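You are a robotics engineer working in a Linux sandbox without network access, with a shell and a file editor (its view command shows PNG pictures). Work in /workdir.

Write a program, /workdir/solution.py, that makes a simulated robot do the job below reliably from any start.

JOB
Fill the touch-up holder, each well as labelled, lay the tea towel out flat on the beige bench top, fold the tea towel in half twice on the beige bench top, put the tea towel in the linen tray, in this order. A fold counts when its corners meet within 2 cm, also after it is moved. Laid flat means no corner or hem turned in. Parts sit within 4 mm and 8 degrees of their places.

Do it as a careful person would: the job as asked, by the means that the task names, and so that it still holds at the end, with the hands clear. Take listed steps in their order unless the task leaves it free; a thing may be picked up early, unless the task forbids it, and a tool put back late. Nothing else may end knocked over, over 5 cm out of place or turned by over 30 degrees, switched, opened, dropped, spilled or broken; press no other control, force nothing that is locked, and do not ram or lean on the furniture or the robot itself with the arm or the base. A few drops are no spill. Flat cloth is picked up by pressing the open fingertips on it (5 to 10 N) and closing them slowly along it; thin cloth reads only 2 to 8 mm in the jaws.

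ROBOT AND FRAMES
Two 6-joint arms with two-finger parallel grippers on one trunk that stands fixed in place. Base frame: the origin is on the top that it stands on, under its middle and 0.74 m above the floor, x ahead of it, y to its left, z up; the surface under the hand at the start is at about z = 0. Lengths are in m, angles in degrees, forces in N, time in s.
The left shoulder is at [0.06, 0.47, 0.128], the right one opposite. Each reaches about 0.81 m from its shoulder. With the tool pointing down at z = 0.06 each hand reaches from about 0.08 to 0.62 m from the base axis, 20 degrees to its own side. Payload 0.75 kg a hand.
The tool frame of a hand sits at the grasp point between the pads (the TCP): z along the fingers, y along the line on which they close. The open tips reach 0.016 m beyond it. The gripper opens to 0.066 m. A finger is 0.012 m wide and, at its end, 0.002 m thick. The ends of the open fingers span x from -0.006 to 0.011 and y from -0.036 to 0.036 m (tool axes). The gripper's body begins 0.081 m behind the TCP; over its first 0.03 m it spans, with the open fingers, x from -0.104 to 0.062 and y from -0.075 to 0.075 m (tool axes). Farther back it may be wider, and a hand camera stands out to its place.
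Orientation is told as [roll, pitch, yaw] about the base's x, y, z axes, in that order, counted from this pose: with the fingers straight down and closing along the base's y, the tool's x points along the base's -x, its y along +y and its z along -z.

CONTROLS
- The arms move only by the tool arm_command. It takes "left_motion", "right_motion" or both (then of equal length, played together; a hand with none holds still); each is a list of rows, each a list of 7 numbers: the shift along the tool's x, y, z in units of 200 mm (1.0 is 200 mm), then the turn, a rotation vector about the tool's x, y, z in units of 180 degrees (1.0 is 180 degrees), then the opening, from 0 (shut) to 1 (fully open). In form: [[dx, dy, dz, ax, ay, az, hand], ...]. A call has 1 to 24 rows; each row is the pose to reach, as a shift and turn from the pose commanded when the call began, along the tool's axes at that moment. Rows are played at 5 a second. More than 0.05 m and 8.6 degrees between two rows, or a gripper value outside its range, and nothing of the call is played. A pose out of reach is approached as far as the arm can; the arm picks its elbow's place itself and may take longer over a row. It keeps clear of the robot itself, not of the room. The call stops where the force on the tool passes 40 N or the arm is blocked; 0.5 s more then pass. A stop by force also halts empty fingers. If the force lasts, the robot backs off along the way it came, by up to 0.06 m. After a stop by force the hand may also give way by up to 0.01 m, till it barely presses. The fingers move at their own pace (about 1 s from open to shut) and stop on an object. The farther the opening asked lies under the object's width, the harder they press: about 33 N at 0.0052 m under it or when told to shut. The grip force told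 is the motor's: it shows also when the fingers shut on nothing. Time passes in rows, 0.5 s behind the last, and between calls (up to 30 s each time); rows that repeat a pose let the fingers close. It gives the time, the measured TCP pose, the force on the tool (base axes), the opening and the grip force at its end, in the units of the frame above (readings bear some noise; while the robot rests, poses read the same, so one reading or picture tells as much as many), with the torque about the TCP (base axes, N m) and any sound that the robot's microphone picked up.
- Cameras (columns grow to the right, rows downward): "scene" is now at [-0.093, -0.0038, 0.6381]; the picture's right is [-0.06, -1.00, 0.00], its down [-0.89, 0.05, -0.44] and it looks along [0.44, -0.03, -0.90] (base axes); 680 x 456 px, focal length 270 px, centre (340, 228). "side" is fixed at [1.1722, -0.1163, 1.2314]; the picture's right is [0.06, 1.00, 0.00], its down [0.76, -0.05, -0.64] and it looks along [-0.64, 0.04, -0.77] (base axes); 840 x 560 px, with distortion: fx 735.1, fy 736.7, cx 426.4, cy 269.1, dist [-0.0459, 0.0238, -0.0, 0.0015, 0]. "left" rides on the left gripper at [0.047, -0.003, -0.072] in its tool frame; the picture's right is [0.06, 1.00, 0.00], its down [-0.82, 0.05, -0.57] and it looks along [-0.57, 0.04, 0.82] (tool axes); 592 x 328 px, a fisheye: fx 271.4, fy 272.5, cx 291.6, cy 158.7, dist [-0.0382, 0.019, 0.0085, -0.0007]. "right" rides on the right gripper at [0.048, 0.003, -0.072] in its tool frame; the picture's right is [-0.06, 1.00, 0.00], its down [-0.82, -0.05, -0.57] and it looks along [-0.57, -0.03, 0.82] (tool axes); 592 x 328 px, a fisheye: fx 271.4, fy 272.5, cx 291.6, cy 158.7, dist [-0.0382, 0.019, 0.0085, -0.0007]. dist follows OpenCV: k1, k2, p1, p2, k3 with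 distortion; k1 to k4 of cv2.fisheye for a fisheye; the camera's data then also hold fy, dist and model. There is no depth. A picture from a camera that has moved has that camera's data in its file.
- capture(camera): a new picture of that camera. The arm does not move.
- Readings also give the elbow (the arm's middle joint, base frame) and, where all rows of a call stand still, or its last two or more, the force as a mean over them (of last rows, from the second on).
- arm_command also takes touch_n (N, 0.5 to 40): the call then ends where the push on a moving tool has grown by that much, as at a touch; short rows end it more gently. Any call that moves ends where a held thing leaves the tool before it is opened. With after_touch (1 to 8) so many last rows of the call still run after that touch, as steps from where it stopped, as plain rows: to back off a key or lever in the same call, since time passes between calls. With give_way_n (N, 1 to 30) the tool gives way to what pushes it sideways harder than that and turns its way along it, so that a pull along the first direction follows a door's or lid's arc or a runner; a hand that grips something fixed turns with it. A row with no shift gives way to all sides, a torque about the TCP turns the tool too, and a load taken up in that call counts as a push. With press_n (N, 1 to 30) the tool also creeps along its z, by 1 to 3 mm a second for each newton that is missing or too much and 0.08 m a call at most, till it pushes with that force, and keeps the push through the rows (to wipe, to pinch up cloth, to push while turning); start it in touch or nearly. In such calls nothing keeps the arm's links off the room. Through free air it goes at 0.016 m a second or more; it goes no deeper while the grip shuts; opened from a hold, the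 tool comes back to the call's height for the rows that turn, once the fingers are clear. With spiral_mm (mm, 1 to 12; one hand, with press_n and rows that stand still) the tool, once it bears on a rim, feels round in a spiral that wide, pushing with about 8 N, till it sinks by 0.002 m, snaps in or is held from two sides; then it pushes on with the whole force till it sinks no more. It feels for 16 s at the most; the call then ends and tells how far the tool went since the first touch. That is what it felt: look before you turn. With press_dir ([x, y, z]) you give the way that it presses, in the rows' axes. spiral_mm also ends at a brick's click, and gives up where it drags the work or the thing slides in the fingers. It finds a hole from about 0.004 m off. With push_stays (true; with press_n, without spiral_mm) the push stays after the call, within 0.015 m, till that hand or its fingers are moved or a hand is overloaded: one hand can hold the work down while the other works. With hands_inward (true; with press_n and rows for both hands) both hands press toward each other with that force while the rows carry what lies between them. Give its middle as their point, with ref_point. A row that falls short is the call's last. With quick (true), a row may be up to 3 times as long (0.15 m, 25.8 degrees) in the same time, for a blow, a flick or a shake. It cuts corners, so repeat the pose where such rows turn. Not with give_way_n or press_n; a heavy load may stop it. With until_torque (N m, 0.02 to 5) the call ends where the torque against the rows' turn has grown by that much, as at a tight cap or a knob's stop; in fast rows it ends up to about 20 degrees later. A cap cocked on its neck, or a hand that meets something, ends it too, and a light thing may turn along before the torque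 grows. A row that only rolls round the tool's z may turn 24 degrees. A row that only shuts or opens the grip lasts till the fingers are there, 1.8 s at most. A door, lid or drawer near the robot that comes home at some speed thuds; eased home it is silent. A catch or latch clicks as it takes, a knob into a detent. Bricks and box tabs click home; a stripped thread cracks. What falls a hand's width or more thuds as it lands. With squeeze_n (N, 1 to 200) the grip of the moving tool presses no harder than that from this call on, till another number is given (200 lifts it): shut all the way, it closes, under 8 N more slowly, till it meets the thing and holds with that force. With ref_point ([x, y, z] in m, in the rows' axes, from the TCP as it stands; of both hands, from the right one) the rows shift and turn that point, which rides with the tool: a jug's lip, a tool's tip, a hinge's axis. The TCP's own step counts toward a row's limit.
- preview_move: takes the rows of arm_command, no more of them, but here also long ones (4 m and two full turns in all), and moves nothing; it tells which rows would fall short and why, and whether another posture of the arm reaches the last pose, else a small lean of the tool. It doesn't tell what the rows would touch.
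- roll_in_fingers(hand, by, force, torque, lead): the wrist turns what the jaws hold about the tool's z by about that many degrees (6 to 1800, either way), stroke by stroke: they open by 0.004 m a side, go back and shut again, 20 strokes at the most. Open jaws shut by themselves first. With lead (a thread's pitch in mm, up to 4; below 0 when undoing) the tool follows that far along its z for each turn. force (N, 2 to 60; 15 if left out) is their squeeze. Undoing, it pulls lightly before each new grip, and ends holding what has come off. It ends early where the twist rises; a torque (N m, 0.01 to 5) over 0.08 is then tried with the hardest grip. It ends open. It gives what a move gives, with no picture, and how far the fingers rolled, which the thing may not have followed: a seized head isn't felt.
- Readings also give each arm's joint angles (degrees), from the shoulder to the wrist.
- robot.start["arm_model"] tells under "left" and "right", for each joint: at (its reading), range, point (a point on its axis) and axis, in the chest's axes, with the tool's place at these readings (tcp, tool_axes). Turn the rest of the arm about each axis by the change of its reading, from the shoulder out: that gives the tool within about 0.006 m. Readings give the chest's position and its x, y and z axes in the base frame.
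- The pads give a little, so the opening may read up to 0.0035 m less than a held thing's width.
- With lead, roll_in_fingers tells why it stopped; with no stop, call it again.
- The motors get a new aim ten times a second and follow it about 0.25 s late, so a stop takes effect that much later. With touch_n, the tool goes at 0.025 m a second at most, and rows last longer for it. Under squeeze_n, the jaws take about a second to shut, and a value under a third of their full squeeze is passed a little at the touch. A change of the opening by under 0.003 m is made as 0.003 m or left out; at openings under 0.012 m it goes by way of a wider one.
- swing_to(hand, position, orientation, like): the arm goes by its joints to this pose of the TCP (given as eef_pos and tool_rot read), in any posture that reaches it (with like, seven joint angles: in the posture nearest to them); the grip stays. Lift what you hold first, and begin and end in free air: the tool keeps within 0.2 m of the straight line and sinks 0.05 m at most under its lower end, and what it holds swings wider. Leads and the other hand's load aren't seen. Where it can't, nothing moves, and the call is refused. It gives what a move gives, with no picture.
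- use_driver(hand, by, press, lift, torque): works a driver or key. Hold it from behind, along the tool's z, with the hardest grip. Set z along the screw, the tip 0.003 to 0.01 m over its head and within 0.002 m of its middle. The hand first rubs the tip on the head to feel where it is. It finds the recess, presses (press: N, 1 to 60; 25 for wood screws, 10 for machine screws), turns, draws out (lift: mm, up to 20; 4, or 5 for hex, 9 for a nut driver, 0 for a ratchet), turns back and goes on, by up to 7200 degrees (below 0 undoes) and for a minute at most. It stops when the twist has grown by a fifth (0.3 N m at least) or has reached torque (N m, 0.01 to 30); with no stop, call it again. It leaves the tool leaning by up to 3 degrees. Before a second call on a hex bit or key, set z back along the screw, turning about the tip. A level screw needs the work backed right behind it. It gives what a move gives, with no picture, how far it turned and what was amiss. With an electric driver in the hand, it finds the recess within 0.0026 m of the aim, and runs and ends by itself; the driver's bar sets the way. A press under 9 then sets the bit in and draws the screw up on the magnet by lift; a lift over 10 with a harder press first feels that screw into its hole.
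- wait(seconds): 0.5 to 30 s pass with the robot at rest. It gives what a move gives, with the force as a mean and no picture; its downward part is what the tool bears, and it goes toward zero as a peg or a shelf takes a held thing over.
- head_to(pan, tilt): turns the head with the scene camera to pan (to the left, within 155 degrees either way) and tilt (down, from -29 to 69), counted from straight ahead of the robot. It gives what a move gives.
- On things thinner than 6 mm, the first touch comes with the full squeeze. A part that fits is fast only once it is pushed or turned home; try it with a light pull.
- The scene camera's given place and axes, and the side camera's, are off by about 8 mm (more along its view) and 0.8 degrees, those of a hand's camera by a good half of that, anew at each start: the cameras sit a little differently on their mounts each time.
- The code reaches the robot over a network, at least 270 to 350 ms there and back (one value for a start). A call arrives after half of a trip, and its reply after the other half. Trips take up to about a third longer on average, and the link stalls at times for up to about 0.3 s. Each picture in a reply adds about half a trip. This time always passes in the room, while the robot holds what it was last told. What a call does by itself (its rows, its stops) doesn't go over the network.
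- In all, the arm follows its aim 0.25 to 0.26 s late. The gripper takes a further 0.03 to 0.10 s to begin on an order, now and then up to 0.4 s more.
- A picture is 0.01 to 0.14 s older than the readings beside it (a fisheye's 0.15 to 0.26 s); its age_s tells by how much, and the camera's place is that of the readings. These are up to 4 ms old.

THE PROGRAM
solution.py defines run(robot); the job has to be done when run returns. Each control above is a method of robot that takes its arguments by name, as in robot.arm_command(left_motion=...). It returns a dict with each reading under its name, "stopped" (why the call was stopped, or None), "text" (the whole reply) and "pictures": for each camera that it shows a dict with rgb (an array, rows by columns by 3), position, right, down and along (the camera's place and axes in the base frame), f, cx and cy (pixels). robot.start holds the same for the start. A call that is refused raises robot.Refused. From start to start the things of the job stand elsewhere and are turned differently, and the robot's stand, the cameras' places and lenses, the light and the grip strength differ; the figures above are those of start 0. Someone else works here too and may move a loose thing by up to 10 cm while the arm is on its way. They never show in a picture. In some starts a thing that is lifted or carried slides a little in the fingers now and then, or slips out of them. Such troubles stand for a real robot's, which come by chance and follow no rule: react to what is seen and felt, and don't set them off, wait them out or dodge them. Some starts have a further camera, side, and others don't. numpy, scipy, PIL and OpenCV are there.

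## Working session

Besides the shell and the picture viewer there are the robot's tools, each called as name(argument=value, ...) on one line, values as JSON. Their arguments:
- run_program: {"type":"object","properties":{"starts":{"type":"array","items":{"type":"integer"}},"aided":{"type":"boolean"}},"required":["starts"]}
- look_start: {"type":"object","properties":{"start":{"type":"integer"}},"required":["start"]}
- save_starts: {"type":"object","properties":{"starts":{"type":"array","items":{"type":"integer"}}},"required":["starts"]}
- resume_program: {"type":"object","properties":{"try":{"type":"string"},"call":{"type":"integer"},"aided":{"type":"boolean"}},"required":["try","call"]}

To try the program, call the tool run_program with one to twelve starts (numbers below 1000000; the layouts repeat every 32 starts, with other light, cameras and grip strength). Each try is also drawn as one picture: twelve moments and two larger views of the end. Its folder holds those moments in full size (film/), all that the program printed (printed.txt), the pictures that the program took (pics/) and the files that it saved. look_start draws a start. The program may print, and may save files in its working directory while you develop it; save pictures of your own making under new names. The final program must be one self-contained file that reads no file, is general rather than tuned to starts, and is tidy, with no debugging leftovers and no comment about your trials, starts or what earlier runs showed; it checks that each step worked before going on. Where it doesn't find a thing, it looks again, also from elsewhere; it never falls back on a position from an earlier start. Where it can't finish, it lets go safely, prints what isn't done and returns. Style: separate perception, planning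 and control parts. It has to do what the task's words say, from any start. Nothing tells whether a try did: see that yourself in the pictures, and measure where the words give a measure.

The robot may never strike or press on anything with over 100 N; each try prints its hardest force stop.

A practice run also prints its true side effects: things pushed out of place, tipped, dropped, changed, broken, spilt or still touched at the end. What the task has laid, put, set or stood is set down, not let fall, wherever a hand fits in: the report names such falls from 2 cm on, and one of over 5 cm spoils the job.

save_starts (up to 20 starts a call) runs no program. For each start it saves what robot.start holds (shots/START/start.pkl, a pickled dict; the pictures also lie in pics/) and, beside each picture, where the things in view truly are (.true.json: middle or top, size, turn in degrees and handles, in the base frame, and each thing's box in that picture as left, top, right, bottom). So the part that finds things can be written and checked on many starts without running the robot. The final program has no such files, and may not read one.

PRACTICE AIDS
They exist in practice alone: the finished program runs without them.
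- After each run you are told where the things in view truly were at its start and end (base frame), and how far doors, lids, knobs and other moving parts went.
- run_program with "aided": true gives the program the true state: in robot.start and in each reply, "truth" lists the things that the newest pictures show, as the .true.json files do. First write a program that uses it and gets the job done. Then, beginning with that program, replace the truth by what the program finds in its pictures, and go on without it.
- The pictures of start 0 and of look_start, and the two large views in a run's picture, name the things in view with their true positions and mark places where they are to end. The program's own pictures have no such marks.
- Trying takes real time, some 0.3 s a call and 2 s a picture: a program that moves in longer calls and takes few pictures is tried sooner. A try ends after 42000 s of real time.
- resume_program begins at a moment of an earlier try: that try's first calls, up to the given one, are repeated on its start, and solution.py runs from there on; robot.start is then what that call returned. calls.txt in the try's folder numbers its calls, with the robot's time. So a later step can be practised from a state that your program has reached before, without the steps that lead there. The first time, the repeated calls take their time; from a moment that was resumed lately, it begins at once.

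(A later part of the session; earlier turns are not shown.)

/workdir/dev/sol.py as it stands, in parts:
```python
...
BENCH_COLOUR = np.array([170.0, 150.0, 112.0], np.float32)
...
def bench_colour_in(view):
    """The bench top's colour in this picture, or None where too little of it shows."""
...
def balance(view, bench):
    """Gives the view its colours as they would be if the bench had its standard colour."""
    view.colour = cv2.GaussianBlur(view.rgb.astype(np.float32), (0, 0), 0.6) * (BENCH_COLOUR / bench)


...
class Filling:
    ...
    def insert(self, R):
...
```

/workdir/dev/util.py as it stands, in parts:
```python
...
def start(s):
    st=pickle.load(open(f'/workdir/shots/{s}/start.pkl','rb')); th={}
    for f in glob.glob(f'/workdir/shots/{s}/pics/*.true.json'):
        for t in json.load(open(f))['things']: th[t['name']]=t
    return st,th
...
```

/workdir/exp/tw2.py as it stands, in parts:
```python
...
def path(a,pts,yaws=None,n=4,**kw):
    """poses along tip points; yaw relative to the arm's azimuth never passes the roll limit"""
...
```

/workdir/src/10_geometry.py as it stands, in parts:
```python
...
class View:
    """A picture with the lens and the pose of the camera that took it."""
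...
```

```bash
cd /workdir && for f in exp/e10.py exp/e11.py exp/e12.py exp/e13.py exp/e14.py; do echo "#### $f"; cat $f; done | cut -c1-240; sed -n 30,252p exp/tw2.py | grep -n "^def " | cut -c1-150; cat runs/016_start0/cal.pkl | wc -c; python3 - <<'E'
import sys; sys.path.insert(0,'/workdir/dev')
from util import *
st,th=start(0)
print(th['tea towel']); print(th['linen tray'])
E
```

```text
#### exp/e10.py
exec(open('/workdir/exp/tw2.py').read())
def run(robot):
    rig,holder,bench=begin(robot,'/workdir/runs/016_start0/cal.pkl'); L,R=rig.arms
    y=-0.05; H=np.pi/2
    t,d=head_tip(rig,np.array([0.43,-0.06]),unit([-1,-0.3]),'h0')
    pinch2(rig,R,t+0.035*d,heading(d)); snap(rig,'first',('side','right'))
    go(rig,{R:([[0.30,y-0.05,0.3],[0.30,y-0.03,0.57]],[None,H])}); snap(rig,'hang',('side','scene'))
    shake(rig,[R],[0.0,0.02,0.0],n=3); rig.call('wait',seconds=2); snap(rig,'shaken',('side','scene'))
    low=corners()[:,2].min(); z=0.57-low
    go(rig,{R:([[0.30,y+0.03,z+0.02],[0.30,y-0.08,z-0.08],[0.30,y-0.27,z-0.27]],H)},speed=0.12); snap(rig,'dragged',('side','scene'))
    t,d=head_tip(rig,np.array([0.30,y+0.1]),np.array([0,1]),'h1'); log('tip',t,d)
    if not pinch2(rig,L,t+0.04*d,heading(d)): snap(rig,'missed',('side','left')); return
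    snap(rig,'second',('side','left'))
    go(rig,{L:([[0.32,y+0.12,0.15]],None)})
    half=stretch(rig,0.36,y,0.34,np.arange(0.15,0.27,0.01),(-H,H))
    snap(rig,'taut',('side','scene'))
    shake(rig,[L,R],[0.015,0,0.0],n=3); rig.call('wait',seconds=2); snap(rig,'shaken',('side','scene'))
    half-=0.008
    go(rig,{a:([[0.44,y+s*half,0.29],[0.36,y+s*half,0.2],[0.16,y+s*half,0.03]],-s*H) for a,s in ((L,1),(R,-1))},speed=0.12); snap(rig,'laid',('side','scene'))
#### exp/e11.py
exec(open('/workdir/exp/tw2.py').read())
def run(robot):
    rig,holder,bench=begin(robot,'/workdir/runs/016_start0/cal.pkl'); L,R=rig.arms
    y=-0.05; H=np.pi/2
    t,d=head_tip(rig,np.array([0.43,-0.06]),unit([-1,-0.3]),'h0')
    pinch2(rig,R,t+0.022*d,heading(d),gap=0.035)
    go(rig,{R:([[0.30,y-0.05,0.3],[0.30,y-0.03,0.57]],[None,H])}); snap(rig,'hang')
    shake(rig,[R],[0.0,0.0,-0.024],n=3); rig.call('wait',seconds=1); snap(rig,'shaken')
    low=corners()[:,2].min(); z=0.57-low
    go(rig,{R:([[0.30,y+0.12,z+0.02],[0.30,y+0.0,z-0.08],[0.30,y-0.2,z-0.27]],H)},speed=0.12); snap(rig,'dragged')
    take(rig,L,3)
    go(rig,{L:([[0.32,y+0.15,0.15]],None)})
    go(rig,{L:([[0.36,y+0.18,0.34]],-H),R:([[0.36,y-0.18,0.34]],H)},rest=2)
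    half=pull_taut(rig); snap(rig,'taut')
    shake(rig,[L,R],[0.0,0,0.02],n=3); rig.call('wait',seconds=1); snap(rig,'shaken')
    lay(rig,y,half-0.01,(-H,H),x0=0.46,x1=0.2,z0=0.27,z1=0.04); snap(rig,'laid')
    c=corners(); i=c[:,0].argmax(); a=L if c[i,1]>y else R; b=rig.other(a)
    release(rig,[a]); take(rig,a,i)
    snap(rig,'third')
    go(rig,{a:([tip(a)+0.15*UP],None),b:([tip(b)+0.15*UP],None)})
    go(rig,{L:([[0.36,y+0.12,0.36]],-H/2),R:([[0.36,y-0.12,0.36]],H/2)},rest=2); snap(rig,'pair')
    half=pull_taut(rig); snap(rig,'taut')
    shake(rig,[L,R],[0.0,0,0.02],n=3); rig.call('wait',seconds=1); snap(rig,'shaken')
    lay(rig,y,half-0.005,(-H/2,H/2),x0=0.46,x1=0.16,z0=0.31,z1=0.015); snap(rig,'laid')
    release(rig,[L,R]); park(rig,L,R); snap(rig,'end')
#### exp/e12.py
exec(open('/workdir/exp/tw2.py').read())
def run(robot):
    rig,holder,bench=begin(robot,'/workdir/runs/016_start0/cal.pkl'); L,R=rig.arms
    dump('head',view_state(rig.overview()))
    c=corners()[:,:2]; along=unit(c[2]-c[1]); back=left_of(along)
    for name,kind,s in (('C20','C',0.02),('B25','B',0.025),('A25','A',0.025),('C30','C',0.03),('B35','B',0.035),('C14','C',0.014)):
        for a,i,e1 in ((L,2,-along),(R,1,along)):
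            rig.capture('side'); t=corners()[i,:2]; d=unit(e1+back)
            if kind=='A': u=left_of(d); centre=t+s*d; gap=2*s-0.01; anchor=0
            if kind=='B': u=d; gap=s+0.008; centre=t+(s-gap/2)*d; anchor=1
            if kind=='C': u=back; gap=s+0.008; centre=t+0.014*e1+(s-gap/2)*u; anchor=1
            log(name,a.side)
            p=pinch3(rig,a,centre,u,gap,anchor,high=0.06 if name!='C20' else 0.13)
            show('h'+name,rig.capture(a.side).rgb[:270,161:431]); crop(rig,'s'+name,t)
            rig.home_in(a,tool_at(at(p,0.004),a.pose.R),speed=0.06)
            rig.grip([a],0.03,rows=4); rig.shift(a,0.07*UP,speed=0.1,rest=1); crop(rig,'r'+name,t)
            e=corners()[i]-at(t,0); log('   after release: along, back, z',(np.array([e[:2]@e1,e[:2]@back,e[2]])*1000).round())
#### exp/e13.py
exec(open('/workdir/exp/tw2.py').read())
def run(robot):
    rig,holder,bench=begin(robot,'/workdir/runs/016_start0/cal.pkl'); L,R=rig.arms
    pl=pinchB(rig,L,2,high=0.13); rig.move(L,*keep(L,[pl+[0.0,0.0,0.015],pl+[0.02,0.06,0.015]]),speed=0.08); pl=tip(L)
    pr=pinchB(rig,R,1); half=length((pl-pr)[:2])/2; y=-0.03; log('half',half)
    P=lambda s,xz:[[x,y+s*half,z] for x,z in xz]; both=((L,1),(R,-1))
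    rig.travel({a:keep(a,P(s,[(0.36,0.08),(0.30,0.16),(0.2,0.28),(0.13,0.33)])) for a,s in both},speed=0.15,rest=2); snap(rig,'hang')
    shake(rig,[L,R],[0.02,0,0.0],n=3); rig.call('wait',seconds=1); snap(rig,'shaken')
    rig.travel({a:keep(a,P(s,[(0.13,0.285),(0.22,0.2),(0.32,0.10),(0.40,0.025),(0.415,0.02)])) for a,s in both},speed=0.1,rest=1); snap(rig,'laid')
    settle(rig,{a:at(tip(a),0.004) for a in rig.arms}); release(rig,[L,R]); park(rig,L,R); c=snap(rig,'flat'); dump('flat',view_state(rig.overview()))
    pl=pinchB(rig,L,3,high=0.13); pr=pinchB(rig,R,0,high=0.13); snap(rig,'near')
    goals={}; routes={}
    for a,s,p,i,j in ((L,1,pl,3,2),(R,-1,pr,0,1)):
        fwd=unit(c[j]-c[i]); goals[a]=p+fwd*(length(c[j]-c[i])-2*(p-c[i])@fwd); span=length(goals[a]-p)
        T=np.linspace(0.1,1,10)
        routes[a]=keep(a,[p+fwd*span*(1-np.cos(np.pi*t))/2+UP*(0.02+0.8*span/2*np.sin(np.pi*t)) for t in T],yaws=-s*T*np.pi/2)
    rig.travel({a:r[:5] for a,r in routes.items()},speed=0.1); snap(rig,'mid')
    rig.travel({a:r[5:] for a,r in routes.items()},speed=0.1,rest=1); settle(rig,{a:at(g,0.01) for a,g in goals.items()}); snap(rig,'over'); state(L,R)
    rig.grip([L,R],0.03,rows=4); snap(rig,'opened')
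    rig.travel({a:[Pose(a.aim.p+[0.0,0,0.08],a.aim.R)] for a in rig.arms},speed=0.1); park(rig,L,R); snap(rig,'fold1'); dump('fold1',view_state(rig.overview()))
#### exp/e14.py
exec(open('/workdir/exp/tw2.py').read())
def run(robot):
    rig,holder,bench=begin(robot,'/workdir/runs/016_start0/cal.pkl'); L,R=rig.arms
    report(rig,'start')
    for a,i,s,out in ((R,1,0.075,-0.025),(R,1,0.04,0.004),(R,1,0.058,-0.012),(L,2,0.04,0.004),(L,2,0.058,-0.012)):
        c=rect(); d=bis(c,i); p=pinchT(rig,a,c[i],d,s,out,high=0.13 if a.pose.p[2]>0.15 else 0.06); crop(rig,'held',c[i])
        set_down(rig,a,p[:2],d,slide=0.012); report(rig,'set %s %s'%(s,out)); crop(rig,'set',c[i])
    park(rig,L,R); snap(rig,'flat'); c=rect(); c=at(c,0)
    pl=pinchB(rig,L,2,high=0.13); pr=pinchB(rig,R,1,high=0.13)
    goals={}; routes={}
    for a,s,p,i,j in ((L,-1,pl,2,3),(R,1,pr,1,0)):
        fwd=unit(c[j]-c[i]); goals[a]=p+fwd*(length(c[j]-c[i])-2*(p-c[i])@fwd); span=length(goals[a]-p)
        T=np.linspace(0.1,1,10)
        routes[a]=keep(a,[p+fwd*span*(1-np.cos(np.pi*t))/2+UP*(0.02+0.8*span/2*np.sin(np.pi*t)) for t in T],yaws=s*T*np.pi/2)
    rig.travel({a:r[:5] for a,r in routes.items()},speed=0.1); snap(rig,'mid')
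    rig.travel({a:r[5:] for a,r in routes.items()},speed=0.1,rest=1); settle(rig,{a:at(g,0.01) for a,g in goals.items()}); snap(rig,'over'); state(L,R)
    rig.grip([L,R],0.03,rows=4); snap(rig,'opened')
    rig.travel({a:[Pose(a.aim.p+[0.0,0,0.08],a.aim.R)] for a in rig.arms},speed=0.1); park(rig,L,R); snap(rig,'fold1'); dump('fold1',view_state(rig.overview()))
7:def go(rig,moves,speed=0.18,**kw):
14:def pinch2(rig,a,spot,ridge,gap=FULL_GAP,press=7,rows=12,z=0.0,lift=0.03,**kw):
25:def stretch(rig,x,y,z,halves,ridges,limit=14,cams=None):
35:def close_on(rig,a,press,rows):
39:def pinch2(rig,a,spot,ridge,gap=FULL_GAP,press=7,rows=12,z=0.0,lift=0.03,high=0.115,**kw):
49:def pull_taut(rig,force=4):
59:def release(rig,arms,gap=0.04,up=0.08):
62:def truth_corner(rig,i):
64:def lay(rig,y,half,ridges,x0=0.44,x1=0.16,z0=0.31,z1=0.02,speed=0.12):
67:def truth_corner(rig,i):
71:def take(rig,a,i,tries=((0.03,0.045),(0.04,0.06),(0.05,0.066))):
77:def pull_taut(rig,step=0.005,most=0.56,extra=3,verbose=True):
89:def pull_taut(rig,step=0.005,most=0.56,extra=0.004,verbose=False):
99:def pinch3(rig,a,centre,u,gap,anchor=0.0,press=6,speed=0.025,high=0.10,z=0.0,hop=False,**kw):
115:def crop(rig,name,p,r=45):
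118:def pinchB(rig,a,i,s=0.04,out=0.004,lift=True,**kw):
125:def keep(a,pts,yaws=None,tilts=None):
137:def settle(rig,goals):
140:def set_down(rig,a,p,d,gap=0.055,slide=0.02,press=4,inward=0.0):
149:def rect():
158:def pinchT(rig,a,t,d,s=0.04,out=0.004,**kw):
163:def bis(c,i): return unit(unit(c[(i+1)%4]-c[i])+unit(c[i-1]-c[i]))[:2]
164:def report(rig,name):
166:def take_kind(rig,a,i,kind):
175:def lay_cycle(rig,pair,kind,y=-0.02,inward=0.0):
184:def middle_fold(rig,x1):
191:def middle_fold2(rig,a,s):
197:def hshow(rig,a,name):
200:def slow_pinch(rig,a,centre,u,gap,name,steps=4,press=6):
208:def slow_release(rig,a,p,z,name):
212:def soft_pinch(rig,a,centre,u,gap,shut,press=6,high=0.125,step=0.005):
1003
{'name': 'tea towel', 'centre': [0.434, -0.061, 0.021], 'corners': [[0.314, -0.132, 0.01], [0.432, -0.151, 0.018], [0.562, -0.065, 0.009], [0.45, 0.058, 0.014]], 'top_z': 0.068, 'own_corners': [[0.446, -0.108, 0.002], [0.314, -0.132, 0.01], [0.495, 0.01, 0.03], [0.559, -0.116, 0.001]], 'lies_open': 0.22, 'box': [33, 5, 149, 146]}
{'name': 'linen tray', 'centre': [0.41, -0.415, 0.015], 'size': [0.24, 0.3, 0.03], 'yaw': 90.0, 'tilt': 0, 'foot_top_z': [0.0, 0.03], 'box': [-16, -14, 64, 141]}
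```

View /workdir/start0/pics/000_side.png

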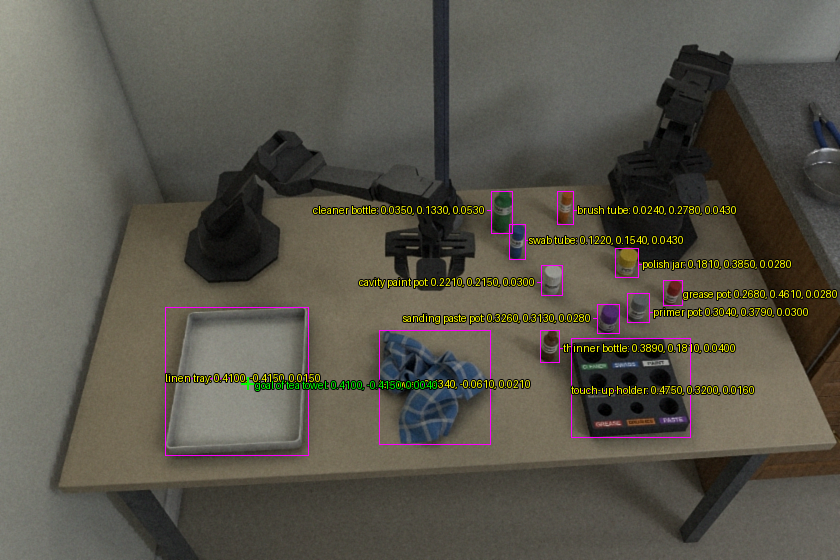

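```bash
cd /workdir && cat dev/t_tips.py; cat > dev/t40.py <<'E'
from util import *
ims=[]
for s in range(32):
    st,th=start(s); v=View(st['pictures']['scene']); b=bench_colour_in(v); balance(v,b if b is not None else BENCH_COLOUR)
    t=th['tea towel']; c=np.array(t['own_corners']); ce=np.array(t['centre'])
    print(s,ce,((c-ce*[1,1,0])*1000).round().astype(int).tolist(),t['top_z'],th['linen tray']['centre'][:2])
E
python3 dev/t40.py
```

```text
from util import *
import time
ims=[]
for s in range(32):
    st,th=start(s); v=View(st['pictures']['scene']); 
    for side in('left','right'):
        a=Arm(side,st); block(v,a.parts())
    b=bench_colour_in(v); balance(v,b); bench=find_bench(v)
    t0=time.time(); tray=find_tray(v,bench); dt=time.time()-t0
    print(s,'tray err',None if tray is None else ((tray.p-at(th['tray']['top'],0))*1000).round(),'%.2fs'%dt)
    t=th['tea towel']; c=np.array(t['centre'][:2]); cl=Cloth([v],Chart.around(c,0.19,0.002)); tips=cl.tips()
    im=cv2.resize(draw_cloth(cl,tips),None,fx=1.0,fy=1.0); ims.append(im)
montage(ims,7,scale=1)
0 [ 0.434 -0.061  0.021] [[12, -47, 2], [-120, -71, 10], [61, 71, 30], [125, -55, 1]] 0.068 [0.41, -0.415]
1 [ 0.381 -0.07   0.023] [[2, -47, 1], [-114, -72, 11], [53, 33, 22], [120, -49, 1]] 0.076 [0.41, -0.465]Traceback (most recent call last):
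  File "/workdir/dev/t40.py", line 6, in <module>
    print(s,ce,((c-ce*[1,1,0])*1000).round().astype(int).tolist(),t['top_z'],th['linen tray']['centre'][:2])
                                                                             ~~^^^^^^^^^^^^^^
KeyError: 'linen tray'
```

```bash
cd /workdir && cat > dev/t40.py <<'E'
from util import *
ims=[]
for s in range(32):
    st,th=start(s)
    t=th['tea towel']; c=np.array(t['own_corners']); ce=np.array(t['centre'])
    print(s,ce,((c-ce*[1,1,0])*1000).round().astype(int).tolist(),t['top_z'],th['tray']['top'])
E
python3 dev/t40.py; python3 dev/t_tips.py >/dev/null
```

```text
0 [ 0.434 -0.061  0.021] [[12, -47, 2], [-120, -71, 10], [61, 71, 30], [125, -55, 1]] 0.068 [0.41, -0.415, 0.004]
1 [ 0.381 -0.07   0.023] [[2, -47, 1], [-114, -72, 11], [53, 33, 22], [120, -49, 1]] 0.076 [0.41, -0.465, 0.004]
2 [ 0.38  -0.105  0.023] [[-12, -26, 1], [-121, -60, 23], [-4, 54, 1], [67, -38, 18]] 0.076 [0.41, -0.465, 0.004]
3 [ 0.422 -0.061  0.026] [[-8, -20, 1], [-111, -79, 27], [-31, 67, 1], [118, 27, 1]] 0.082 [0.36, -0.465, 0.004]
4 [ 0.357 -0.031  0.021] [[-9, -44, 1], [-83, -106, 11], [17, 60, 1], [122, -26, 4]] 0.06 [0.36, -0.415, 0.004]
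5 [ 0.433 -0.066  0.023] [[-10, -50, 1], [-111, -77, 14], [3, 33, 1], [123, -36, 5]] 0.07 [0.41, -0.465, 0.004]
6 [ 0.348 -0.089  0.021] [[-13, -72, 1], [-130, -71, 18], [24, 71, 1], [109, -50, 5]] 0.064 [0.36, -0.515, 0.004]
7 [ 0.472 -0.051  0.021] [[-13, -60, 1], [-126, -76, 12], [45, 89, 1], [113, -41, 8]] 0.062 [0.41, -0.465, 0.004]
8 [ 0.323 -0.058  0.024] [[-14, -26, 1], [-132, -40, 14], [36, 79, 1], [90, -68, 1]] 0.072 [0.36, -0.515, 0.004]
9 [ 0.454 -0.046  0.021] [[-46, -28, 1], [-131, -47, 8], [48, 59, 1], [94, -72, 1]] 0.061 [0.41, -0.465, 0.004]
10 [ 0.447 -0.029  0.022] [[-21, -41, 1], [-132, -54, 14], [24, 64, 1], [109, -54, 2]] 0.071 [0.41, -0.465, 0.004]
11 [ 0.39  -0.061  0.024] [[-27, -32, 1], [-85, -101, 17], [0, 76, 1], [122, 22, 2]] 0.081 [0.41, -0.465, 0.004]
12 [ 0.449 -0.078  0.023] [[-3, -25, 1], [-119, -46, 13], [39, 69, 1], [106, -70, 1]] 0.074 [0.41, -0.465, 0.004]
13 [ 0.357 -0.1    0.024] [[-36, -40, 1], [-76, -124, 26], [-19, 66, 1], [119, 31, 1]] 0.077 [0.41, -0.465, 0.004]
14 [ 0.368 -0.026  0.021] [[1, -46, 10], [-77, -120, 12], [-11, 77, 1], [133, 6, 13]] 0.064 [0.41, -0.415, 0.004]
15 [ 0.358 -0.075  0.023] [[-54, -10, 1], [-123, -40, 11], [80, 59, 1], [94, -87, 4]] 0.07 [0.41, -0.465, 0.004]
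16 [ 0.388 -0.096  0.021] [[4, -31, 1], [-76, -121, 13], [-7, 56, 1], [120, 22, 20]] 0.061 [0.41, -0.465, 0.004]
17 [ 0.367 -0.067  0.024] [[-24, -49, 1], [-131, -65, 9], [16, 66, 1], [123, -59, 2]] 0.067 [0.41, -0.465, 0.004]
18 [ 0.348 -0.139  0.023] [[-21, -42, 1], [-134, -51, 13], [69, 61, 30], [110, -87, 2]] 0.076 [0.36, -0.515, 0.004]
19 [ 0.373 -0.113  0.021] [[-8, -45, 1], [-102, -99, 15], [-7, 75, 1], [97, -12, 3]] 0.054 [0.36, -0.515, 0.004]
20 [ 0.412 -0.126  0.024] [[-1, -21, 1], [-85, -102, 12], [21, 51, 1], [117, -13, 1]] 0.075 [0.41, -0.515, 0.004]
21 [ 0.449 -0.028  0.021] [[-2, -36, 1], [-87, -115, 12], [25, 86, 1], [132, 14, 6]] 0.064 [0.41, -0.465, 0.004]
22 [ 0.339 -0.054  0.026] [[-10, -27, 1], [-110, -64, 13], [-4, 75, 1], [128, -40, 6]] 0.075 [0.41, -0.465, 0.004]
23 [ 0.436 -0.105  0.023] [[0, -52, 1], [-98, -94, 11], [26, 89, 4], [114, -54, 1]] 0.071 [0.41, -0.465, 0.004]
24 [ 0.44  -0.042  0.021] [[-13, -27, 2], [-95, -107, 7], [3, 94, 1], [78, -17, 28]] 0.068 [0.41, -0.465, 0.004]
25 [ 0.437 -0.105  0.022] [[-6, -37, 1], [-105, -88, 15], [40, 102, 1], [100, -40, 1]] 0.065 [0.41, -0.515, 0.004]
26 [ 0.388 -0.059  0.024] [[-12, -30, 1], [-107, -93, 10], [34, 93, 40], [116, -18, 1]] 0.074 [0.41, -0.465, 0.004]
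27 [ 0.429 -0.059  0.02 ] [[-42, -25, 1], [-136, -83, 19], [39, 74, 1], [78, 2, 35]] 0.061 [0.41, -0.465, 0.004]
28 [ 0.375 -0.023  0.021] [[-7, -41, 1], [-93, -94, 11], [7, 58, 1], [115, -35, 5]] 0.059 [0.36, -0.465, 0.004]
29 [ 0.379 -0.087  0.025] [[1, -44, 5], [-104, -73, 21], [25, 48, 1], [124, -37, 2]] 0.072 [0.41, -0.465, 0.004]
30 [ 0.44  -0.073  0.023] [[10, -30, 1], [-71, -116, 12], [19, 90, 9], [115, 11, 1]] 0.074 [0.41, -0.465, 0.004]
31 [ 0.405 -0.064  0.023] [[-29, -24, 1], [-87, -106, 13], [9, 73, 1], [70, -21, 14]] 0.069 [0.41, -0.465, 0.004]
```

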